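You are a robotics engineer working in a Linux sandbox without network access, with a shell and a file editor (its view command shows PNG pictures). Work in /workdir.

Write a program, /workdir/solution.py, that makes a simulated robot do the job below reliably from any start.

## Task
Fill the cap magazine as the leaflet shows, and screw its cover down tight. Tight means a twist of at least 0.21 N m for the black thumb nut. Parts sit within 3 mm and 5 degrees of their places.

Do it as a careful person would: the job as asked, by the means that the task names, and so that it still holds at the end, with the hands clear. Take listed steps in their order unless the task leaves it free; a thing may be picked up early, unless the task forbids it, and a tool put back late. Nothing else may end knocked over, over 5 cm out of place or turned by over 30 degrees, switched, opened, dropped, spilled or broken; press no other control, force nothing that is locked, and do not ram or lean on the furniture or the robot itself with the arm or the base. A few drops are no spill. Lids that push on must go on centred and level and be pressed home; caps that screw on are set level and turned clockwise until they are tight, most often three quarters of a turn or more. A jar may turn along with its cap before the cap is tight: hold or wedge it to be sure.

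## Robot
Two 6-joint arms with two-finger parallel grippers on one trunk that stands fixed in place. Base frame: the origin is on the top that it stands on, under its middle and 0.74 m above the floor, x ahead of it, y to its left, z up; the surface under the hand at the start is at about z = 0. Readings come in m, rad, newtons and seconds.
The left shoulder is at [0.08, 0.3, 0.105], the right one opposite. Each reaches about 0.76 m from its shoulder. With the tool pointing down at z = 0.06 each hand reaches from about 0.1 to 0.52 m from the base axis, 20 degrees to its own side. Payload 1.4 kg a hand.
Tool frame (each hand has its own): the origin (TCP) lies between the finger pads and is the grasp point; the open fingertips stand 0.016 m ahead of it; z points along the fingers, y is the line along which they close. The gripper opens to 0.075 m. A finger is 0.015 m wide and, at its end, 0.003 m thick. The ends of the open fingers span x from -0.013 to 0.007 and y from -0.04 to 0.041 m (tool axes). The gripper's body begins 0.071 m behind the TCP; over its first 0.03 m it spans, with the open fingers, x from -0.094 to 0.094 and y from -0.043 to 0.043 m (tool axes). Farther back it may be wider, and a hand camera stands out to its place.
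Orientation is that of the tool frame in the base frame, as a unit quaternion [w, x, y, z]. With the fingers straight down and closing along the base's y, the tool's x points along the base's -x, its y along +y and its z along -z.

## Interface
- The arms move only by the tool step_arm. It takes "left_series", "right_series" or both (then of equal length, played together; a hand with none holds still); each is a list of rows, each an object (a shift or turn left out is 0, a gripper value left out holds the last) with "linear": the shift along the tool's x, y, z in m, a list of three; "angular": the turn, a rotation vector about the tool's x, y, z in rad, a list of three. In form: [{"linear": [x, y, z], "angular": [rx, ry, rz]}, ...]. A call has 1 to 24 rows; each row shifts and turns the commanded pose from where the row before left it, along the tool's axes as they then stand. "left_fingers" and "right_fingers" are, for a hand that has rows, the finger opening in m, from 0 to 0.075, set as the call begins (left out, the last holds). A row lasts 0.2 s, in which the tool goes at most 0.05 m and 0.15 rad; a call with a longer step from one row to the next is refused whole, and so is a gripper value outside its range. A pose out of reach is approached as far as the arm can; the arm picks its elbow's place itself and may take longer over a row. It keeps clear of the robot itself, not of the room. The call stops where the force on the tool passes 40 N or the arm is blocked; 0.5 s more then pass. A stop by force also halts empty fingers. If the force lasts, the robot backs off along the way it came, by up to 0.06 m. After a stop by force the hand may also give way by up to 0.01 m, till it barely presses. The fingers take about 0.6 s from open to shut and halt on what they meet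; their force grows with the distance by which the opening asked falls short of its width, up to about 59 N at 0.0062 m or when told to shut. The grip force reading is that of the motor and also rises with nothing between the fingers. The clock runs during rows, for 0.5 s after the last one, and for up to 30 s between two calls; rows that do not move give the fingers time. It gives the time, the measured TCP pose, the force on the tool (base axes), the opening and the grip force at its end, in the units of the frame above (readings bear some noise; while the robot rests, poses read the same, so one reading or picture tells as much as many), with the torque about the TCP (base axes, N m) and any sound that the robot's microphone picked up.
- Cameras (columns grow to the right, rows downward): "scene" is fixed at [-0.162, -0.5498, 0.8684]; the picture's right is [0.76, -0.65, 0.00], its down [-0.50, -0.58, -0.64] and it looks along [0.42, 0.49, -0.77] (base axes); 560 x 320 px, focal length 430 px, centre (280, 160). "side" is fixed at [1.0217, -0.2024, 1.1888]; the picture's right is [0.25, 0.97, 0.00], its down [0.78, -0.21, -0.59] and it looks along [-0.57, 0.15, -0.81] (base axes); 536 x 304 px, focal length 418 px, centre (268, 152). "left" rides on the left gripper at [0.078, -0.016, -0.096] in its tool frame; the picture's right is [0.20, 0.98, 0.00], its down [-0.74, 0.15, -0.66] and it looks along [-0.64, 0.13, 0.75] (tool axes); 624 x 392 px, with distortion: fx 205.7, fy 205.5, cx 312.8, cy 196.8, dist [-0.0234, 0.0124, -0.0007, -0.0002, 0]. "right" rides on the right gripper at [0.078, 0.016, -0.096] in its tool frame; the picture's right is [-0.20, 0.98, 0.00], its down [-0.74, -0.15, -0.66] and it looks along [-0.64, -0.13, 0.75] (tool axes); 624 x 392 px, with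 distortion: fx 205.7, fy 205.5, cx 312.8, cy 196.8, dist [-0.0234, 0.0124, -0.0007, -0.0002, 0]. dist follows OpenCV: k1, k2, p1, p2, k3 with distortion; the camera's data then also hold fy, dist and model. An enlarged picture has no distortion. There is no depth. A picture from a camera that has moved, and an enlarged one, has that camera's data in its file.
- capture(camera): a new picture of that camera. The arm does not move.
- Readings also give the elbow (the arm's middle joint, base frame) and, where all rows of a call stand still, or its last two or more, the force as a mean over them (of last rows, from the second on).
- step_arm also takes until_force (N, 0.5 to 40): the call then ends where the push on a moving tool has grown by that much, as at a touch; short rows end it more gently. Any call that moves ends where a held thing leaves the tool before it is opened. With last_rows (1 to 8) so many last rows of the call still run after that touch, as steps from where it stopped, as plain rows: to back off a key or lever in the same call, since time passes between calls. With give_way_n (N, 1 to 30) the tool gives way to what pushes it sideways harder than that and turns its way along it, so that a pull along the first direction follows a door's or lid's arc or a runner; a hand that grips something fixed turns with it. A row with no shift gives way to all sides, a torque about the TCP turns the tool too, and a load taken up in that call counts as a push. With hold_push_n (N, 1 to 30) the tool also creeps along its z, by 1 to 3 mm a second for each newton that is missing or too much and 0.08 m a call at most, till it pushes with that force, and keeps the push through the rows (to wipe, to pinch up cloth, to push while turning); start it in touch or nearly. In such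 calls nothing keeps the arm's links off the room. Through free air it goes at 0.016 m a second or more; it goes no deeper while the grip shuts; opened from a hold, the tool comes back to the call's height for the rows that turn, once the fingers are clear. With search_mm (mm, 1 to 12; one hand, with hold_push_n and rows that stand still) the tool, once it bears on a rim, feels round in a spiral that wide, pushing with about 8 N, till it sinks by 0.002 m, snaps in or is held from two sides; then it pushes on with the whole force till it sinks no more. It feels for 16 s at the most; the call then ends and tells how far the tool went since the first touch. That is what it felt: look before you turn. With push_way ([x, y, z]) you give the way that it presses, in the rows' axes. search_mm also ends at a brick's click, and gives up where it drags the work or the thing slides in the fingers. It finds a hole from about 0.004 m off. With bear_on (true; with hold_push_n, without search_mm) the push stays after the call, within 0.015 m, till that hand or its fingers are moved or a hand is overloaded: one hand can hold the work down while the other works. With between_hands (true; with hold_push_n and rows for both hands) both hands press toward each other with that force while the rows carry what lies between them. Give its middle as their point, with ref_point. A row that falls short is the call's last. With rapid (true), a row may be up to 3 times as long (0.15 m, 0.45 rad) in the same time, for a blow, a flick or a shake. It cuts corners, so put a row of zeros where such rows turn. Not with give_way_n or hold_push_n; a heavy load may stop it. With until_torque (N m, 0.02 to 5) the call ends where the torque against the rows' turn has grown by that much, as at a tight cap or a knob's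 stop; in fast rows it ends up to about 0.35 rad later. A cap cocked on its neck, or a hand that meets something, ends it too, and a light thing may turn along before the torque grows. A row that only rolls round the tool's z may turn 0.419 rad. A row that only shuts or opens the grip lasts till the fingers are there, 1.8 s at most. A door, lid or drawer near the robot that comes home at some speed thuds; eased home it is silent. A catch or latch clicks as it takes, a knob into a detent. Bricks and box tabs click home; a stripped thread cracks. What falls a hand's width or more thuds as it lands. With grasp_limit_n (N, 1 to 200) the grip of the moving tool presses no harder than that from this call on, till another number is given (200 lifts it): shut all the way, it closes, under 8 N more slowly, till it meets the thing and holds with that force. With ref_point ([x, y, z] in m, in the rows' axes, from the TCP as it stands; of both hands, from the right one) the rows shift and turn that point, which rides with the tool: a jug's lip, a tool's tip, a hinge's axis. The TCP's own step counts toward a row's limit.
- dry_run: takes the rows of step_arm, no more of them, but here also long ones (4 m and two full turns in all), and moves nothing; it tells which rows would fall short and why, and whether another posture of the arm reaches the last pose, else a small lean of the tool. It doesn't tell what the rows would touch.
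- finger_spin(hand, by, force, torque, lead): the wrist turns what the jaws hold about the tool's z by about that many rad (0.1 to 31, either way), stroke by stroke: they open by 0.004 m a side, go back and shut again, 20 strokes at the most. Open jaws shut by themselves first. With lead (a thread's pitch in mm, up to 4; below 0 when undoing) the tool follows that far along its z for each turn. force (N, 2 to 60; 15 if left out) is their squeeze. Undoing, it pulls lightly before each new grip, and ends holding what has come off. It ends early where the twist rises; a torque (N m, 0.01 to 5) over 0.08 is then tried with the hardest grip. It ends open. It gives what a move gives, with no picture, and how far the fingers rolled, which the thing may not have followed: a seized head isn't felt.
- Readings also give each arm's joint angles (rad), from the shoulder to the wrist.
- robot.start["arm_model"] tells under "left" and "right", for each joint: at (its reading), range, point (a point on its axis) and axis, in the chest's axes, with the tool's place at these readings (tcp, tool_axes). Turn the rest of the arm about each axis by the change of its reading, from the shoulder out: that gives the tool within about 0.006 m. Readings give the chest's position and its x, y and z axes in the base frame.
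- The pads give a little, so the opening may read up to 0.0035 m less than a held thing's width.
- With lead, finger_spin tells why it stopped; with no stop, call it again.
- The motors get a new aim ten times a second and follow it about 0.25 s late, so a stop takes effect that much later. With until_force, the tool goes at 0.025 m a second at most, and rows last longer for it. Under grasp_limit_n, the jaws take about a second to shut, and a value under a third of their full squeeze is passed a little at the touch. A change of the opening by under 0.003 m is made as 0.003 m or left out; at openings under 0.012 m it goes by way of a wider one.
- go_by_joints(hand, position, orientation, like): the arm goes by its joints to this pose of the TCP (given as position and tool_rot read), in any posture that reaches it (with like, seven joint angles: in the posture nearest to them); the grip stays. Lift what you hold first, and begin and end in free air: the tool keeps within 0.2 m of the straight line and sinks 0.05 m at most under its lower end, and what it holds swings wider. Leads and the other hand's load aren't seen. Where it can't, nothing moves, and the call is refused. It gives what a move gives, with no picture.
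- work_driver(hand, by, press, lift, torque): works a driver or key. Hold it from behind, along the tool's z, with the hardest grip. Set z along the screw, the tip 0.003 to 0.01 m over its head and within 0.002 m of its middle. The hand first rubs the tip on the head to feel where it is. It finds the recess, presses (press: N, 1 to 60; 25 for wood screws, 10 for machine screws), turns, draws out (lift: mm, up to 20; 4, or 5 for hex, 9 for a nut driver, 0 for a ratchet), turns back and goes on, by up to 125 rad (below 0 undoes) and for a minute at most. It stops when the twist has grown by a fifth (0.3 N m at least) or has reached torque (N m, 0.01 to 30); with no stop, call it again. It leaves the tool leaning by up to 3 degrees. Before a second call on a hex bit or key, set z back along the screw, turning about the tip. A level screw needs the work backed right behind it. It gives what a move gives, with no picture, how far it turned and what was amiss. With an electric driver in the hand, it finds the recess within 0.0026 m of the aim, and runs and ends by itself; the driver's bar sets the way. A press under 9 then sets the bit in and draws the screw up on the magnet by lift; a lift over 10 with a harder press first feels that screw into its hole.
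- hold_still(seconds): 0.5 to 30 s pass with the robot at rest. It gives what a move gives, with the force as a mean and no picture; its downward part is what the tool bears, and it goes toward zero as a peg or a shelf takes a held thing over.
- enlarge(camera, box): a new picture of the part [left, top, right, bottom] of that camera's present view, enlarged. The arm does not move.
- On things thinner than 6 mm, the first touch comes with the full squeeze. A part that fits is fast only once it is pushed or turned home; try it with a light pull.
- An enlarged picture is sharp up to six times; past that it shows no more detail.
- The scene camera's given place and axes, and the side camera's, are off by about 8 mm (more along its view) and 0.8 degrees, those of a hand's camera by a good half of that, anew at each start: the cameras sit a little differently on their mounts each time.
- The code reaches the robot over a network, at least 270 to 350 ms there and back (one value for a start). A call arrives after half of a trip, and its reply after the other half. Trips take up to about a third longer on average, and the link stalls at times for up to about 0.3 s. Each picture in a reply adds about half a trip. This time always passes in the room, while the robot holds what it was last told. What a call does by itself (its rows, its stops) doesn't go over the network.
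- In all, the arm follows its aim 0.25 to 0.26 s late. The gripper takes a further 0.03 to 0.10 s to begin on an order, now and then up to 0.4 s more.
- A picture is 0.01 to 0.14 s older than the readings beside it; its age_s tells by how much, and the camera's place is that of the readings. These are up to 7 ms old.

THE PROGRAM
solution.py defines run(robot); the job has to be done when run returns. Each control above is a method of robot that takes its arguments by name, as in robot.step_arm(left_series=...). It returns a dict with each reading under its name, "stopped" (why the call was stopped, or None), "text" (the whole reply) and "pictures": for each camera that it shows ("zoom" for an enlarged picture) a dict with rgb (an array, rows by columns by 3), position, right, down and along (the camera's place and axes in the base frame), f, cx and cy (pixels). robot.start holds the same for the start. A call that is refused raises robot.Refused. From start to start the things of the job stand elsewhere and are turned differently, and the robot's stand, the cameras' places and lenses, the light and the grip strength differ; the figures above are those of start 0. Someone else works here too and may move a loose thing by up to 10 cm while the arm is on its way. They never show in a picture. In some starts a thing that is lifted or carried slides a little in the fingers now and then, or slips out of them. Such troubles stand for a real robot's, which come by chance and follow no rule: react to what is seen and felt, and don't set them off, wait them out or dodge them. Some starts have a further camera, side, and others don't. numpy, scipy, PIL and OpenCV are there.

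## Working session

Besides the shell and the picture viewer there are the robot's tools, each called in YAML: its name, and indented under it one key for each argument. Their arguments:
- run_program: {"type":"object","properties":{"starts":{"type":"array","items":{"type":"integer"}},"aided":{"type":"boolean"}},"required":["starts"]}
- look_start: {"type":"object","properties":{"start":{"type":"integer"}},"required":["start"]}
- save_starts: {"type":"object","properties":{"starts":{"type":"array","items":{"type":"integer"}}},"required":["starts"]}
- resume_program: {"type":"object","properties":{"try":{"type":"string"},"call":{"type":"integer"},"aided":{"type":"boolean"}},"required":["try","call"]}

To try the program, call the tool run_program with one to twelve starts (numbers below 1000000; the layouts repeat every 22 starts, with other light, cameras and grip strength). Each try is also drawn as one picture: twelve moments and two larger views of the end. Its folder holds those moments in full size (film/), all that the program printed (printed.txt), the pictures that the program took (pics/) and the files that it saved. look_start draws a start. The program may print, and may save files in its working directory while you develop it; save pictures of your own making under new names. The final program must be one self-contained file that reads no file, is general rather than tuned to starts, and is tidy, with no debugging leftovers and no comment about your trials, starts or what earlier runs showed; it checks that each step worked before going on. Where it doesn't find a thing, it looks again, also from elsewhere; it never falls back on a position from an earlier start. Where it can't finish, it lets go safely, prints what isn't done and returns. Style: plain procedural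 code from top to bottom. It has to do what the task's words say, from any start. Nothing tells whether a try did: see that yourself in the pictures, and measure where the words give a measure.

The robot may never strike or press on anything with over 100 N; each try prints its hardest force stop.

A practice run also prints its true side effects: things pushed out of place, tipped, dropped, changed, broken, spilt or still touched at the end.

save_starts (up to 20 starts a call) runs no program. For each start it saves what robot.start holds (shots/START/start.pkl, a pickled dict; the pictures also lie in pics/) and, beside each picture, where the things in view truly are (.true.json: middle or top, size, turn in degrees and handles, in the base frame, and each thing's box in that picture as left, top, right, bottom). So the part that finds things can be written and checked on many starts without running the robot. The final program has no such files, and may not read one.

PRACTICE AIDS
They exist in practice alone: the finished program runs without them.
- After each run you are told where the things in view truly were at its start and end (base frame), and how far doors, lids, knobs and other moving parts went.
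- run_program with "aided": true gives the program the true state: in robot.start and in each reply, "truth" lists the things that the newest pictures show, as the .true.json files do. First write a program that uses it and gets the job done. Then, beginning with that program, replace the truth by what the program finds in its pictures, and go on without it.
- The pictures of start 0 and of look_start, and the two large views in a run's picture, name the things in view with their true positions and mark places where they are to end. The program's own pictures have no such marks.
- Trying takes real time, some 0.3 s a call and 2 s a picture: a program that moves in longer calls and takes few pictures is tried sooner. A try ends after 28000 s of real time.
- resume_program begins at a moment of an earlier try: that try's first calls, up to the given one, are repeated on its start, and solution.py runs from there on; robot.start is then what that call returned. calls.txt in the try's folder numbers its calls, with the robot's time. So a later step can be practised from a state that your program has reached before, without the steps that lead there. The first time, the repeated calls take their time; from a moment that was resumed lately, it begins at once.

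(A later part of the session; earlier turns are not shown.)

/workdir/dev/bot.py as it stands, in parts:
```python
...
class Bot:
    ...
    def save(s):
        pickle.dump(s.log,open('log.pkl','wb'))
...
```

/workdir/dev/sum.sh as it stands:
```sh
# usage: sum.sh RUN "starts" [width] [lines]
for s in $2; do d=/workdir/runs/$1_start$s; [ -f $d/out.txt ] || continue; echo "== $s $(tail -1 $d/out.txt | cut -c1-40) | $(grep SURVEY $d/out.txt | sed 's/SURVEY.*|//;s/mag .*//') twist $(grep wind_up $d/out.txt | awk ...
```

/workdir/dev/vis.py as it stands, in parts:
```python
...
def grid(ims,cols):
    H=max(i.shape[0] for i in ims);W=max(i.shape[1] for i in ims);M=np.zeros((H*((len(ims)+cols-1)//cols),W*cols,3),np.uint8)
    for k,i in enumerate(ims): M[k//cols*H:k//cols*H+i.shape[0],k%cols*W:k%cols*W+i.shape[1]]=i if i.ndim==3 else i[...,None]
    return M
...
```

run_program:
  starts: [68,69,73,74,75,76,77,78,79,84,87,82]

```text
start 68: the program ran to its end; ended at 1389 s after 950 calls; force stops 0; side effects: none; picture: runs/033_start68/film.png
truly, at the start (base frame, m): blue drum middle [0.249, -0.007, 0.015], turned 0.0 degrees; domed weld cap middle [0.268, -0.101, 0.011], turned 118.0 degrees; domed weld cap middle [0.198, -0.151, 0.011], turned -78.0 degrees; domed weld cap middle [0.446, -0.167, 0.011], turned 108.0 degrees; domed weld cap middle [0.507, -0.025, 0.011], turned -12.0 degrees; domed weld cap middle [0.515, 0.07, 0.011], turned -75.0 degrees; green drum middle [0.287, -0.524, 0.015], turned -34.0 degrees; flat weld cap middle [0.162, -0.686, 0.011], turned 129.0 degrees; flat weld cap middle [0.131, -0.351, 0.011], turned 7.0 degrees; flat weld cap middle [0.093, -0.599, 0.011], turned 60.0 degrees; flat weld cap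 middle [0.156, -0.249, 0.011], turned 97.0 degrees; flat weld cap middle [0.494, -0.512, 0.011], turned -42.0 degrees; clear magazine cover middle [0.452, -0.312, 0.013], turned -90.0 degrees; black thumb nut middle [0.471, -0.678, 0.008], turned -100.0 degrees; black thumb nut middle [0.066, -0.472, 0.008], turned -134.0 degrees
truly, at the end (base frame, m): blue drum middle [0.3, -0.238, 0.045], turned -18.0 degrees; domed weld cap middle [0.328, -0.259, 0.046], turned 93.0 degrees; domed weld cap middle [0.29, -0.271, 0.046], turned -134.0 degrees; domed weld cap middle [0.328, -0.219, 0.046], turned 99.0 degrees; domed weld cap middle [0.266, -0.238, 0.046], turned -27.0 degrees; domed weld cap middle [0.29, -0.207, 0.046], turned -112.0 degrees; green drum middle [0.3, -0.362, 0.045], turned -19.0 degrees; flat weld cap middle [0.328, -0.342, 0.046], turned -158.0 degrees; flat weld cap middle [0.291, -0.33, 0.046], turned -167.0 degrees; flat weld cap middle [0.29, -0.394, 0.046], turned 125.0 degrees; flat weld cap middle [0.266, -0.362, 0.046], turned 100.0 degrees; flat weld cap middle [0.327, -0.382, 0.046], turned -33.0 degrees; clear magazine cover middle [0.301, -0.3, 0.074], turned -90.0 degrees; black thumb nut middle [0.3, -0.238, 0.072], turned 32.0 degrees; black thumb nut middle [0.3, -0.362, 0.072], turned 33.0 degrees
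The magazine is filled and its cover is screwed down tight.

start 69: the program ran to its end; ended at 1189 s after 871 calls; force stops 0; side effects: none; picture: runs/033_start69/film.png
truly, at the start (base frame, m): blue drum middle [0.238, -0.026, 0.015], turned -143.0 degrees; domed weld cap middle [0.559, 0.03, 0.011], turned -52.0 degrees; domed weld cap middle [0.494, -0.028, 0.011], turned -66.0 degrees; domed weld cap middle [0.495, -0.145, 0.011], turned 8.0 degrees; domed weld cap middle [0.434, 0.076, 0.011], turned -165.0 degrees; domed weld cap middle [0.11, -0.149, 0.011], turned -157.0 degrees; green drum middle [0.13, -0.44, 0.015], turned 29.0 degrees; flat weld cap middle [0.095, -0.679, 0.011], turned 47.0 degrees; flat weld cap middle [0.326, -0.603, 0.011], turned 111.0 degrees; flat weld cap middle [0.144, -0.631, 0.011], turned -28.0 degrees; flat weld cap middle [0.429, -0.676, 0.011], turned -86.0 degrees; flat weld cap middle [0.257, -0.601, 0.011], turned -117.0 degrees; clear magazine cover middle [0.428, -0.321, 0.013], turned -91.0 degrees; black thumb nut middle [0.283, -0.487, 0.008], turned -14.0 degrees; black thumb nut middle [0.261, -0.725, 0.008], turned -27.0 degrees; leaflet middle [0.641, -0.249, 0.133], turned -96.0 degrees
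truly, at the end (base frame, m): blue drum middle [0.3, -0.238, 0.045], turned -162.0 degrees; domed weld cap middle [0.29, -0.206, 0.046], turned -86.0 degrees; domed weld cap middle [0.327, -0.219, 0.046], turned -82.0 degrees; domed weld cap middle [0.327, -0.258, 0.046], turned -8.0 degrees; domed weld cap middle [0.266, -0.238, 0.046], turned 163.0 degrees; domed weld cap middle [0.289, -0.27, 0.046], turned -158.0 degrees; green drum middle [0.3, -0.362, 0.045], turned 125.0 degrees; flat weld cap middle [0.328, -0.341, 0.046], turned 123.0 degrees; flat weld cap middle [0.266, -0.361, 0.046], turned 143.0 degrees; flat weld cap middle [0.29, -0.329, 0.046], turned 86.0 degrees; flat weld cap middle [0.328, -0.382, 0.046], turned -61.0 degrees; flat weld cap middle [0.289, -0.394, 0.046], turned -59.0 degrees; clear magazine cover middle [0.3, -0.299, 0.074], turned -90.0 degrees; black thumb nut middle [0.3, -0.238, 0.072], turned 111.0 degrees; black thumb nut middle [0.3, -0.362, 0.072], turned 82.0 degrees
The magazine is filled and its cover is screwed down tight.

start 73: the program ran to its end; ended at 1368 s after 965 calls; force stops 0; side effects: none; picture: runs/033_start73/film.png
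truly, at the start (base frame, m): blue drum middle [0.217, 0.452, 0.015], turned 96.0 degrees; domed weld cap middle [0.145, 0.324, 0.011], turned -42.0 degrees; domed weld cap middle [0.526, 0.321, 0.011], turned 128.0 degrees; domed weld cap middle [0.457, 0.487, 0.011], turned 114.0 degrees; domed weld cap middle [0.074, 0.143, 0.011], turned 68.0 degrees; domed weld cap middle [0.322, 0.298, 0.011], turned 1.0 degrees; green drum middle [0.258, -0.134, 0.015], turned -97.0 degrees; flat weld cap middle [0.151, -0.183, 0.011], turned 101.0 degrees; flat weld cap middle [0.358, -0.257, 0.011], turned -34.0 degrees; flat weld cap middle [0.317, -0.333, 0.011], turned -112.0 degrees; flat weld cap middle [0.512, -0.051, 0.011], turned 167.0 degrees; flat weld cap middle [0.414, -0.049, 0.011], turned -124.0 degrees; clear magazine cover middle [0.449, 0.098, 0.013], turned -91.0 degrees; black thumb nut middle [0.139, 0.011, 0.008], turned -97.0 degrees; black thumb nut middle [0.152, -0.278, 0.008], turned -130.0 degrees; leaflet middle [0.648, 0.075, 0.133], turned -88.0 degrees
truly, at the end (base frame, m): blue drum middle [0.3, 0.162, 0.045], turned 53.0 degrees; domed weld cap middle [0.29, 0.13, 0.046], turned 122.0 degrees; domed weld cap middle [0.329, 0.181, 0.046], turned -10.0 degrees; green drum middle [0.3, 0.038, 0.045], turned -90.0 degrees; flat weld cap middle [0.29, 0.071, 0.046], turned 168.0 degrees; flat weld cap middle [0.327, 0.058, 0.046], turned 14.0 degrees; flat weld cap middle [0.327, 0.019, 0.046], turned -45.0 degrees; flat weld cap middle [0.266, 0.039, 0.046], turned -155.0 degrees; flat weld cap middle [0.289, 0.006, 0.046], turned -145.0 degrees; clear magazine cover middle [0.3, 0.1, 0.074], turned -90.0 degrees; black thumb nut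 middle [0.3, 0.038, 0.072], turned -5.0 degrees; black thumb nut middle [0.3, 0.162, 0.072], turned 35.0 degrees; gate bolt middle [0.537, -0.548, 0.36], slid to 0.0 (shut 0.0, open 0.05)
truly, parts that move: gate bolt slides from 0 (shut) to 50 (open) mm: 0 at the start, 0 to 0 on the way, 0 at the end
The magazine is filled and its cover is screwed down tight.

start 74: the program ran to its end; ended at 1265 s after 942 calls; force stops 0; side effects: none; picture: runs/033_start74/film.png
truly, at the start (base frame, m): blue drum middle [0.587, 0.386, 0.015], turned 114.0 degrees; domed weld cap middle [0.491, 0.257, 0.011], turned 12.0 degrees; domed weld cap middle [0.132, 0.197, 0.011], turned 42.0 degrees; domed weld cap middle [0.335, 0.456, 0.011], turned -148.0 degrees; domed weld cap middle [0.442, 0.233, 0.011], turned -117.0 degrees; green drum middle [0.177, -0.09, 0.015], turned -124.0 degrees; flat weld cap middle [0.293, -0.257, 0.011], turned 170.0 degrees; flat weld cap middle [0.536, -0.2, 0.011], turned 150.0 degrees; flat weld cap middle [0.061, -0.095, 0.011], turned -90.0 degrees; flat weld cap middle [0.318, -0.121, 0.011], turned 107.0 degrees; flat weld cap middle [0.287, -0.217, 0.011], turned 41.0 degrees; clear magazine cover middle [0.473, 0.075, 0.013], turned -91.0 degrees; black thumb nut middle [0.2, 0.03, 0.008], turned 47.0 degrees; black thumb nut middle [0.506, -0.103, 0.008], turned -22.0 degrees; leaflet middle [0.647, 0.075, 0.133], turned -92.0 degrees; gate bolt middle [0.537, -0.548, 0.36], slid to 0.0 (shut 0.0, open 0.05)
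truly, at the end (base frame, m): blue drum middle [0.3, 0.162, 0.045], turned 54.0 degrees; domed weld cap middle [0.327, 0.181, 0.046], turned -135.0 degrees; domed weld cap middle [0.328, 0.142, 0.046], turned -15.0 degrees; domed weld cap middle [0.266, 0.162, 0.046], turned 68.0 degrees; domed weld cap middle [0.289, 0.13, 0.046], turned 117.0 degrees; domed weld cap middle [0.289, 0.194, 0.046], turned 170.0 degrees; green drum middle [0.3, 0.038, 0.045], turned -90.0 degrees; flat weld cap middle [0.29, 0.071, 0.046], turned -127.0 degrees; flat weld cap middle [0.267, 0.039, 0.046], turned -174.0 degrees; flat weld cap middle [0.328, 0.058, 0.046], turned -6.0 degrees; flat weld cap middle [0.328, 0.019, 0.046], turned 123.0 degrees; flat weld cap middle [0.29, 0.006, 0.046], turned 66.0 degrees; clear magazine cover middle [0.301, 0.1, 0.074], turned -90.0 degrees; black thumb nut middle [0.3, 0.162, 0.072], turned -141.0 degrees; black thumb nut middle [0.3, 0.038, 0.072], turned 65.0 degrees; gate bolt middle [0.537, -0.548, 0.36], slid to 0.0 (shut 0.0, open 0.05)
truly, parts that move: gate bolt slides from 0 (shut) to 50 (open) mm: 0 at the start, 0 to 0 on the way, 0 at the end
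The magazine is filled and its cover is screwed down tight.

start 75: the program ran to its end; ended at 1230 s after 845 calls; force stops 0; side effects: none; picture: runs/033_start75/film.png
truly, at the start (base frame, m): blue drum middle [0.061, 0.126, 0.015], turned -174.0 degrees; domed weld cap middle [0.498, 0.263, 0.011], turned 30.0 degrees; domed weld cap middle [0.378, 0.377, 0.011], turned 60.0 degrees; domed weld cap middle [0.194, 0.144, 0.011], turned 59.0 degrees; domed weld cap middle [0.157, 0.12, 0.011], turned 66.0 degrees; domed weld cap middle [0.489, 0.173, 0.011], turned -177.0 degrees; green drum middle [0.334, -0.402, 0.015], turned 149.0 degrees; flat weld cap middle [0.169, 0.019, 0.011], turned -26.0 degrees; flat weld cap middle [0.19, -0.113, 0.011], turned -11.0 degrees; flat weld cap middle [0.511, -0.36, 0.011], turned 12.0 degrees; flat weld cap middle [0.265, -0.2, 0.011], turned -94.0 degrees; flat weld cap middle [0.175, -0.071, 0.011], turned 28.0 degrees; clear magazine cover middle [0.452, -0.028, 0.013], turned -96.0 degrees; black thumb nut middle [0.129, -0.16, 0.008], turned -170.0 degrees; black thumb nut middle [0.307, -0.192, 0.008], turned -9.0 degrees; leaflet middle [0.644, -0.026, 0.133], turned -90.0 degrees
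truly, at the end (base frame, m): blue drum middle [0.3, 0.062, 0.045], turned -162.0 degrees; domed weld cap middle [0.29, 0.029, 0.046], turned -11.0 degrees; domed weld cap middle [0.328, 0.082, 0.046], turned 45.0 degrees; domed weld cap middle [0.267, 0.062, 0.046], turned 96.0 degrees; domed weld cap middle [0.329, 0.042, 0.046], turned 84.0 degrees; domed weld cap middle [0.29, 0.094, 0.046], turned 141.0 degrees; green drum middle [0.3, -0.062, 0.045], turned -162.0 degrees; flat weld cap middle [0.267, -0.062, 0.046], turned -84.0 degrees; flat weld cap middle [0.328, -0.082, 0.046], turned -51.0 degrees; flat weld cap middle [0.29, -0.094, 0.046], turned 56.0 degrees; flat weld cap middle [0.328, -0.042, 0.046], turned -69.0 degrees; flat weld cap middle [0.291, -0.029, 0.046], turned 34.0 degrees; clear magazine cover middle [0.301, 0.0, 0.074], turned -90.0 degrees; black thumb nut middle [0.3, -0.062, 0.072], turned -88.0 degrees; black thumb nut middle [0.3, 0.062, 0.072], turned 84.0 degrees
The magazine is filled and its cover is screwed down tight.

start 76: the program ran to its end; ended at 1330 s after 896 calls; force stops 0; side effects: none; picture: runs/033_start76/film.png
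truly, at the start (base frame, m): blue drum middle [0.012, 0.128, 0.015], turned -131.0 degrees; domed weld cap middle [0.53, 0.331, 0.011], turned 89.0 degrees; domed weld cap middle [0.454, 0.286, 0.011], turned -45.0 degrees; domed weld cap middle [0.54, 0.287, 0.011], turned 10.0 degrees; domed weld cap middle [0.426, 0.227, 0.011], turned -121.0 degrees; domed weld cap middle [0.144, 0.102, 0.011], turned 128.0 degrees; green drum middle [0.195, -0.217, 0.015], turned 168.0 degrees; flat weld cap middle [-0.001, -0.181, 0.011], turned -108.0 degrees; flat weld cap middle [0.101, -0.002, 0.011], turned 91.0 degrees; flat weld cap middle [0.276, -0.341, 0.011], turned 32.0 degrees; flat weld cap middle [0.21, -0.31, 0.011], turned -16.0 degrees; flat weld cap middle [0.45, -0.288, 0.011], turned -22.0 degrees; clear magazine cover middle [0.376, 0.058, 0.013], turned -91.0 degrees; black thumb nut middle [0.484, -0.243, 0.008], turned 168.0 degrees; black thumb nut middle [0.153, -0.097, 0.008], turned 86.0 degrees; leaflet middle [0.573, 0.026, 0.133], turned -93.0 degrees
truly, at the end (base frame, m): blue drum middle [0.25, 0.112, 0.045], turned -164.0 degrees; domed weld cap middle [0.241, 0.144, 0.046], turned 37.0 degrees; domed weld cap middle [0.277, 0.09, 0.046], turned -6.0 degrees; domed weld cap middle [0.278, 0.131, 0.046], turned -125.0 degrees; domed weld cap middle [0.216, 0.112, 0.046], turned 113.0 degrees; green drum middle [0.25, -0.012, 0.045], turned -161.0 degrees; flat weld cap middle [0.24, -0.045, 0.046], turned -134.0 degrees; flat weld cap middle [0.24, 0.02, 0.046], turned 85.0 degrees; flat weld cap middle [0.278, -0.031, 0.046], turned 44.0 degrees; flat weld cap middle [0.216, -0.013, 0.046], turned 107.0 degrees; flat weld cap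 middle [0.277, 0.008, 0.046], turned 29.0 degrees; clear magazine cover middle [0.25, 0.05, 0.074], turned -90.0 degrees; black thumb nut middle [0.25, -0.012, 0.072], turned -58.0 degrees; black thumb nut middle [0.25, 0.112, 0.072], turned -173.0 degrees
The magazine is filled and its cover is screwed down tight.

start 77: the program ran to its end; ended at 1381 s after 1001 calls; force stops 0; side effects: none; picture: runs/033_start77/film.png
truly, at the start (base frame, m): blue drum middle [0.289, 0.302, 0.015], turned 119.0 degrees; domed weld cap middle [0.062, 0.072, 0.011], turned 151.0 degrees; domed weld cap middle [0.202, 0.204, 0.011], turned 124.0 degrees; domed weld cap middle [0.547, 0.364, 0.011], turned 167.0 degrees; domed weld cap middle [0.17, 0.121, 0.011], turned -8.0 degrees; domed weld cap middle [0.179, -0.053, 0.011], turned -122.0 degrees; green drum middle [0.265, -0.23, 0.015], turned -90.0 degrees; flat weld cap middle [0.167, -0.128, 0.011], turned 148.0 degrees; flat weld cap middle [0.17, -0.195, 0.011], turned 95.0 degrees; flat weld cap middle [0.467, -0.134, 0.011], turned 72.0 degrees; flat weld cap middle [0.225, -0.134, 0.011], turned -67.0 degrees; flat weld cap middle [0.169, -0.244, 0.011], turned -90.0 degrees; clear magazine cover middle [0.434, 0.024, 0.013], turned -82.0 degrees; black thumb nut middle [0.172, 0.014, 0.008], turned -97.0 degrees; black thumb nut middle [0.337, -0.382, 0.008], turned 25.0 degrees; leaflet middle [0.619, -0.047, 0.133], turned -89.0 degrees
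truly, at the end (base frame, m): blue drum middle [0.3, 0.062, 0.045], turned 54.0 degrees; domed weld cap middle [0.327, 0.041, 0.046], turned 164.0 degrees; domed weld cap middle [0.328, 0.082, 0.046], turned 75.0 degrees; domed weld cap middle [0.289, 0.094, 0.046], turned 120.0 degrees; domed weld cap middle [0.29, 0.029, 0.046], turned -24.0 degrees; domed weld cap middle [0.266, 0.062, 0.046], turned -131.0 degrees; green drum middle [0.3, -0.062, 0.045], turned -90.0 degrees; flat weld cap middle [0.328, -0.043, 0.046], turned 131.0 degrees; flat weld cap middle [0.266, -0.062, 0.046], turned 96.0 degrees; flat weld cap middle [0.29, -0.095, 0.046], turned 123.0 degrees; flat weld cap middle [0.29, -0.031, 0.046], turned -41.0 degrees; flat weld cap middle [0.328, -0.082, 0.046], turned -112.0 degrees; clear magazine cover middle [0.301, 0.0, 0.074], turned -90.0 degrees; black thumb nut middle [0.3, -0.062, 0.072], turned -47.0 degrees; black thumb nut middle [0.3, 0.062, 0.072], turned 161.0 degrees
The magazine is filled and its cover is screwed down tight.

start 78: the program ran to its end; ended at 1429 s after 1060 calls; force stops 0; side effects: none; picture: runs/033_start78/film.png
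truly, at the start (base frame, m): blue drum middle [0.353, 0.371, 0.015], turned -70.0 degrees; domed weld cap middle [0.13, 0.278, 0.011], turned 141.0 degrees; domed weld cap middle [0.124, -0.054, 0.011], turned -5.0 degrees; domed weld cap middle [0.211, 0.179, 0.011], turned -170.0 degrees; domed weld cap middle [0.437, 0.098, 0.011], turned -155.0 degrees; green drum middle [0.01, -0.114, 0.015], turned 7.0 degrees; flat weld cap middle [0.177, -0.275, 0.011], turned 40.0 degrees; flat weld cap middle [0.263, -0.394, 0.011], turned -35.0 degrees; flat weld cap middle [0.438, -0.258, 0.011], turned 82.0 degrees; flat weld cap middle [0.484, -0.273, 0.011], turned 92.0 degrees; flat weld cap middle [0.207, -0.345, 0.011], turned -20.0 degrees; clear magazine cover middle [0.392, -0.05, 0.013], turned -100.0 degrees; black thumb nut middle [0.176, -0.415, 0.008], turned -167.0 degrees; black thumb nut middle [0.248, -0.264, 0.008], turned -95.0 degrees; leaflet middle [0.594, -0.003, 0.133], turned -86.0 degrees
truly, at the end (base frame, m): blue drum middle [0.25, 0.012, 0.045], turned -162.0 degrees; domed weld cap middle [0.239, -0.021, 0.046], turned -25.0 degrees; domed weld cap middle [0.277, 0.032, 0.046], turned 65.0 degrees; domed weld cap middle [0.217, 0.012, 0.046], turned 139.0 degrees; domed weld cap middle [0.239, 0.044, 0.046], turned 178.0 degrees; green drum middle [0.25, -0.112, 0.045], turned 126.0 degrees; flat weld cap middle [0.239, -0.145, 0.046], turned 139.0 degrees; flat weld cap middle [0.215, -0.112, 0.046], turned 15.0 degrees; flat weld cap middle [0.278, -0.133, 0.046], turned 87.0 degrees; flat weld cap middle [0.239, -0.08, 0.046], turned 159.0 degrees; flat weld cap middle [0.278, -0.093, 0.046], turned 86.0 degrees; clear magazine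 cover middle [0.251, -0.05, 0.074], turned -90.0 degrees; black thumb nut middle [0.25, -0.112, 0.072], turned 26.0 degrees; black thumb nut middle [0.25, 0.012, 0.072], turned 25.0 degrees
truly, parts that move: gate bolt slides from 0 (shut) to 50 (open) mm: 0 at the start, 0 to 0 on the way, 0 at the end
The magazine is filled and its cover is screwed down tight.

start 79: the program ran to its end; ended at 1399 s after 981 calls; force stops 0; side effects: none; picture: runs/033_start79/film.png
truly, at the start (base frame, m): blue drum middle [0.185, -0.108, 0.015], turned 93.0 degrees; domed weld cap middle [0.377, 0.074, 0.011], turned -148.0 degrees; domed weld cap middle [0.474, -0.149, 0.011], turned -139.0 degrees; domed weld cap middle [0.174, -0.232, 0.011], turned -65.0 degrees; domed weld cap middle [0.534, -0.005, 0.011], turned -1.0 degrees; domed weld cap middle [0.244, 0.026, 0.011], turned 126.0 degrees; green drum middle [0.299, -0.526, 0.015], turned -80.0 degrees; flat weld cap middle [0.098, -0.481, 0.011], turned -58.0 degrees; flat weld cap middle [0.166, -0.493, 0.011], turned 122.0 degrees; flat weld cap middle [0.133, -0.57, 0.011], turned 168.0 degrees; flat weld cap middle [0.158, -0.277, 0.011], turned -25.0 degrees; flat weld cap middle [0.522, -0.479, 0.011], turned 7.0 degrees; clear magazine cover middle [0.46, -0.311, 0.013], turned -92.0 degrees; black thumb nut middle [0.331, -0.63, 0.008], turned -77.0 degrees; black thumb nut middle [0.431, -0.669, 0.008], turned -164.0 degrees; leaflet middle [0.662, -0.283, 0.133], turned -88.0 degrees
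truly, at the end (base frame, m): blue drum middle [0.3, -0.238, 0.045], turned 54.0 degrees; domed weld cap middle [0.266, -0.239, 0.046], turned 174.0 degrees; domed weld cap middle [0.328, -0.259, 0.046], turned -51.0 degrees; domed weld cap middle [0.29, -0.271, 0.046], turned -15.0 degrees; domed weld cap middle [0.289, -0.206, 0.046], turned 90.0 degrees; green drum middle [0.3, -0.362, 0.045], turned -17.0 degrees; flat weld cap middle [0.327, -0.382, 0.046], turned 29.0 degrees; flat weld cap middle [0.289, -0.394, 0.046], turned 170.0 degrees; flat weld cap middle [0.288, -0.33, 0.046], turned -107.0 degrees; flat weld cap middle [0.327, -0.342, 0.046], turned 102.0 degrees; flat weld cap middle [0.265, -0.363, 0.046], turned 15.0 degrees; clear magazine cover middle [0.3, -0.3, 0.074], turned -90.0 degrees; black thumb nut middle [0.3, -0.238, 0.072], turned 58.0 degrees; black thumb nut middle [0.3, -0.362, 0.072], turned 79.0 degrees
The magazine is filled and its cover is screwed down tight.

start 84: the program ran to its end; ended at 1221 s after 922 calls; force stops 0; side effects: none; picture: runs/033_start84/film.png
truly, at the start (base frame, m): blue drum middle [0.227, -0.064, 0.015], turned -35.0 degrees; domed weld cap middle [0.176, -0.259, 0.011], turned -135.0 degrees; domed weld cap middle [0.532, 0.023, 0.011], turned -160.0 degrees; domed weld cap middle [0.284, 0.032, 0.011], turned 169.0 degrees; domed weld cap middle [0.229, 0.074, 0.011], turned 27.0 degrees; domed weld cap middle [0.473, -0.168, 0.011], turned -112.0 degrees; green drum middle [0.129, -0.543, 0.015], turned -112.0 degrees; flat weld cap middle [0.198, -0.375, 0.011], turned -107.0 degrees; flat weld cap middle [0.217, -0.317, 0.011], turned -130.0 degrees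; flat weld cap middle [0.48, -0.654, 0.011], turned -23.0 degrees; flat weld cap middle [0.068, -0.661, 0.011], turned -109.0 degrees; flat weld cap middle [0.229, -0.549, 0.011], turned -108.0 degrees; clear magazine cover middle [0.428, -0.321, 0.013], turned -95.0 degrees; black thumb nut middle [0.305, -0.723, 0.008], turned 173.0 degrees; black thumb nut middle [0.351, -0.653, 0.008], turned 148.0 degrees; leaflet middle [0.648, -0.326, 0.133], turned -93.0 degrees
truly, at the end (base frame, m): blue drum middle [0.3, -0.238, 0.045], turned -90.0 degrees; domed weld cap middle [0.328, -0.257, 0.046], turned -109.0 degrees; domed weld cap middle [0.29, -0.206, 0.046], turned -168.0 degrees; domed weld cap middle [0.29, -0.27, 0.046], turned 143.0 degrees; domed weld cap middle [0.266, -0.237, 0.046], turned -29.0 degrees; domed weld cap middle [0.327, -0.217, 0.046], turned -116.0 degrees; green drum middle [0.3, -0.362, 0.045], turned -89.0 degrees; flat weld cap middle [0.327, -0.341, 0.046], turned -50.0 degrees; flat weld cap middle [0.267, -0.362, 0.046], turned -114.0 degrees; flat weld cap middle [0.329, -0.381, 0.046], turned 4.0 degrees; flat weld cap middle [0.29, -0.394, 0.046], turned -33.0 degrees; flat weld cap middle [0.289, -0.329, 0.046], turned -51.0 degrees; clear magazine cover middle [0.3, -0.299, 0.074], turned -90.0 degrees; black thumb nut middle [0.3, -0.362, 0.072], turned 33.0 degrees; black thumb nut middle [0.3, -0.238, 0.072], turned -88.0 degrees
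The magazine is filled and its cover is screwed down tight.

start 87: the program ran to its end; ended at 1173 s after 869 calls; force stops 0; side effects: none; picture: runs/033_start87/film.png
truly, at the start (base frame, m): blue drum middle [0.216, 0.351, 0.015], turned -29.0 degrees; domed weld cap middle [0.229, 0.225, 0.011], turned -68.0 degrees; domed weld cap middle [0.503, 0.163, 0.011], turned -116.0 degrees; domed weld cap middle [0.37, 0.399, 0.011], turned -77.0 degrees; domed weld cap middle [0.434, 0.141, 0.011], turned 89.0 degrees; domed weld cap middle [0.255, 0.17, 0.011], turned -138.0 degrees; green drum middle [0.179, -0.166, 0.015], turned -81.0 degrees; flat weld cap middle [0.168, 0.023, 0.011], turned -78.0 degrees; flat weld cap middle [0.366, -0.361, 0.011], turned -12.0 degrees; flat weld cap middle [0.326, -0.255, 0.011], turned 108.0 degrees; flat weld cap middle [0.237, -0.265, 0.011], turned 114.0 degrees; flat weld cap middle [0.145, -0.373, 0.011], turned 92.0 degrees; clear magazine cover middle [0.453, -0.018, 0.013], turned -93.0 degrees; black thumb nut middle [0.291, -0.311, 0.008], turned -108.0 degrees; black thumb nut middle [0.177, -0.282, 0.008], turned -116.0 degrees; leaflet middle [0.65, -0.019, 0.133], turned -93.0 degrees
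truly, at the end (base frame, m): blue drum middle [0.3, 0.062, 0.045], turned -161.0 degrees; domed weld cap middle [0.328, 0.043, 0.046], turned -139.0 degrees; domed weld cap middle [0.327, 0.083, 0.046], turned -95.0 degrees; domed weld cap middle [0.289, 0.095, 0.046], turned 56.0 degrees; domed weld cap middle [0.266, 0.061, 0.046], turned 176.0 degrees; green drum middle [0.3, -0.062, 0.045], turned -89.0 degrees; flat weld cap middle [0.328, -0.082, 0.046], turned -92.0 degrees; flat weld cap middle [0.289, -0.03, 0.046], turned 68.0 degrees; flat weld cap middle [0.327, -0.041, 0.046], turned 139.0 degrees; flat weld cap middle [0.266, -0.063, 0.046], turned 153.0 degrees; flat weld cap middle [0.29, -0.094, 0.046], turned 164.0 degrees; clear magazine cover middle [0.301, 0.0, 0.074], turned -90.0 degrees; black thumb nut middle [0.3, 0.062, 0.072], turned 24.0 degrees; black thumb nut middle [0.3, -0.062, 0.072], turned 25.0 degrees
The magazine is filled and its cover is screwed down tight.

start 82: the program ran to its end; ended at 1436 s after 1098 calls; force stops 0; side effects: none; picture: runs/033_start82/film.png
truly, at the start (base frame, m): blue drum middle [0.234, 0.363, 0.015], turned -161.0 degrees; domed weld cap middle [0.589, 0.453, 0.011], turned 19.0 degrees; domed weld cap middle [0.33, 0.275, 0.011], turned -109.0 degrees; domed weld cap middle [0.131, 0.168, 0.011], turned -114.0 degrees; domed weld cap middle [0.182, 0.139, 0.011], turned -102.0 degrees; green drum middle [0.139, -0.056, 0.015], turned 143.0 degrees; flat weld cap middle [0.438, -0.04, 0.011], turned -156.0 degrees; flat weld cap middle [0.297, -0.272, 0.011], turned -126.0 degrees; flat weld cap middle [0.266, -0.225, 0.011], turned -24.0 degrees; flat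 weld cap middle [0.501, -0.079, 0.011], turned -40.0 degrees; flat weld cap middle [0.368, 0.09, 0.011], turned 84.0 degrees; clear magazine cover middle [0.448, 0.103, 0.013], turned -92.0 degrees; black thumb nut middle [0.524, -0.219, 0.008], turned 115.0 degrees; black thumb nut middle [0.28, -0.342, 0.008], turned 66.0 degrees; leaflet middle [0.647, 0.11, 0.133], turned -85.0 degrees
truly, at the end (base frame, m): blue drum middle [0.3, 0.162, 0.045], turned 127.0 degrees; domed weld cap middle [0.266, 0.161, 0.046], turned -24.0 degrees; domed weld cap middle [0.29, 0.129, 0.046], turned -166.0 degrees; domed weld cap middle [0.328, 0.142, 0.046], turned -163.0 degrees; domed weld cap middle [0.289, 0.193, 0.046], turned -137.0 degrees; domed weld cap middle [0.327, 0.182, 0.046], turned -45.0 degrees; green drum middle [0.3, 0.038, 0.045], turned -162.0 degrees; flat weld cap middle [0.328, 0.018, 0.046], turned -126.0 degrees; flat weld cap middle [0.265, 0.038, 0.046], turned -88.0 degrees; flat weld cap middle [0.326, 0.058, 0.046], turned 6.0 degrees; flat weld cap middle [0.289, 0.005, 0.046], turned -26.0 degrees; flat weld cap middle [0.289, 0.07, 0.046], turned 12.0 degrees; clear magazine cover middle [0.3, 0.099, 0.074], turned -90.0 degrees; black thumb nut middle [0.3, 0.038, 0.072], turned -130.0 degrees; black thumb nut middle [0.3, 0.162, 0.072], turned -174.0 degrees
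The magazine is filled and its cover is screwed down tight.
```

```bash
cd /workdir; bash dev/sum.sh 033 "68 69 73 74 75 76 77 78 79 84 87 82" 115 7 | grep -v "FIND AGAIN" | cut -c1-125; cat > /tmp/last.py <<'EOF'
import sys,glob,cv2,re;sys.path.insert(0,'/workdir/dev');import vis
ims=[]
for s in sys.argv[2:]:
    d=f'/workdir/runs/{sys.argv[1]}_start{s}';L=[l for l in open(d+'/out.txt') if 'match magazine' in l]
    n=int(L[-1][1:].split()[0]);im=cv2.imread(f'{d}/ov/{n:05d}.jpg')[...,::-1].copy();cv2.putText(im,s,(5,40),0,.7,(255,255,0),2);ims.append(im)
vis.save(vis.grid(ims,4),'/tmp/m.png')
EOF
python3 /tmp/last.py 033 73 76 78 87
```

```text
== 68 [948 1380] CHECKPOINT 15 948 | [237 229]  {}  twist 0.305 0.295 0.345 0.32 0.35 
[327 353] push_home False [ 0.3 -0.1 7.4 -13. -7.6 0.6] F [0.5, -1.6, 1.4]
[343 372] push_home False [-0.5 -0.8 7.5 -4.9 -1.4 -4. ] F [0.1, 1.8, 1.2]
[811 1094] RELAY nut [ 0.467 -0.686] (([ 0.41, -0.42]), (0.5225678066331825))
[838 1135] SET DOWN [ 0.41 -0.42] 0 True
== 69 [869 1180] CHECKPOINT 15 869 | [248 216]  {}  twist 0.37 0.355 
[345 345] push_home False [ 0.3 -1. 7.6 -5. -3.9 3.7] F [0.1, -2.1, 2.7]
== 73 [964 1362] CHECKPOINT 15 964 | [221 198]  {}  twist 0.26 0.28 0.37 0.27 0.27 0.28 
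[417 455] push_home False [ 1.5 -1. 9.8 0.4 3.4 0.5] F [0.0, -1.8, 7.6]
[661 751] RELAY nut [ 0.166 -0.283] (([ 0.23, -0.06]), (0.6278727698980463))
[683 786] SET DOWN [ 0.23 -0.06] 0 True
== 74 [941 1259] CHECKPOINT 15 941 | [237 193]  {}  twist 0.35 0.26 0.33 0.34 
[451 453] STOP step_arm stopped in row 4 (left hand): the held thing left the tool; the commanded pose is now the m
[451 453] travel FAILED left (([-0.479, -0.037, 1.958, 1.096, -0.056, -0.514]), None)
[451 453] line_up None
[661 708] STOP step_arm stopped in row 4 (left hand): the held thing left the tool; the commanded pose is now the m
[661 708] travel FAILED left (([-0.714, 0.087, 1.733, 1.115, 0.17 , 0.673]), None)
[661 708] line_up None
== 75 [843 1221] CHECKPOINT 15 843 | [243 235]  {}  twist 0.345 0.345 
== 76 [895 1324] CHECKPOINT 15 895 | [235 226]  {}  twist 0.295 0.385 0.34 
[490 574] TRUE_UP True blue 0.029359766512789154
== 77 [999 1372] CHECKPOINT 15 999 | [248 216]  {}  twist 0.39 0.28 0.33 0.33 
[497 534] STOP step_arm stopped in row 4 (right hand): the held thing left the tool; the commanded pose is now the 
[497 534] pick flat False open 0.0 right 0.71 8 [ 0.167 -0.251]
[500 535] TIPPING flat [ 0.162 -0.243 0.008] [-0.413 0.911 -0. ] ('left', 32, (-0.34), (0.06))
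[522 575] push_home False [ 0.2 -1.9 6.6 -9.1 -3.1 2.1] F [-0.2, -1.2, 0.0]
[525 579] SET DOWN [ 0.237 -0.218] 88 True
== 78 [1058 1419] CHECKPOINT 15 1058 | [397 358]  {}  twist 0.405 0.29 0.33 0.49 
[468 457] RELAY dome [0.127 0.279] (([0.2 , 0.48]), (0.10165067402981853))
[469 474] travel FAILED left (([ 0.16 , -0.358, 2.46 , 1.298, -0.097, 0.33 ]), 0.032)
[469 474] pick dome False open 32.1 left 0.09 16 [0.127 0.279]
[469 474] RELAY dome [0.127 0.279] (([0.29, 0.39]), (0.08450506607632202))
== 79 [980 1392] CHECKPOINT 15 980 | [238 221]  {}  twist 0.31 0.33 0.31 0.305 0.415 
[240 229] pick blue False open 40.1 right 0.76 8 [ 0.182 -0.11 ]
[453 497] push_home False [ 1.7 0.8 9.9 6.7 -22.1 3.2] F [0.2, 0.6, 6.1]
[680 787] STOP step_arm stopped in row 6 (right hand): the held thing left the tool; the commanded pose is now the 
[680 787] travel FAILED right (([ 0.56 , -0.091, 1.987, 1.245, -0.185, 1.384]), None)
[680 787] line_up None
== 84 [920 1213] CHECKPOINT 15 920 | [251 200]  {}  twist 0.345 0.32 0.45 
[292 257] STOP step_arm stopped in row 4 (right hand): the held thing left the tool; the commanded pose is now the 
[292 257] pick green False open 0.0 right 0.71 16 [ 0.141 -0.543]
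[297 264] pick green False open 40.1 right 0.68 16 [ 0.138 -0.543]
[346 326] travel FAILED left (([nan, nan, nan, nan, nan, nan]), None)
[346 326] line_up None
== 87 [868 1167] CHECKPOINT 15 868 | [246 204]  {}  twist 0.36 0.35 
[630 662] pick cover False open 31.3 left 0.59 23 [ 0.448 -0.007]
[765 931] RELAY nut [ 0.297 -0.307] (([ 0.17, -0.09]), (0.9998036405532292))
[785 960] SET DOWN [ 0.17 -0.09] 0 True
== 82 [1097 1430] CHECKPOINT 15 1097 | [403 351]  {}  twist 0.34 0.3 0.29 0.31 
[500 483] push_home False [ 0.2 0.3 7.5 -1.8 -2.7 -3. ] F [-1.7, 1.3, 9.2]
[816 866] STOP step_arm stopped in row 5 (left hand): the held thing left the tool; the commanded pose is now the m
[816 866] travel FAILED left (([-0.725, 0.05 , 1.763, 1.078, 0.183, 0.764]), None)
[816 866] line_up None
[948 1121] RELAY nut [ 0.286 -0.342] (([ 0.29, -0.09]), (0.9886292173905088))
[967 1151] SET DOWN [ 0.29 -0.09] 0 True
```

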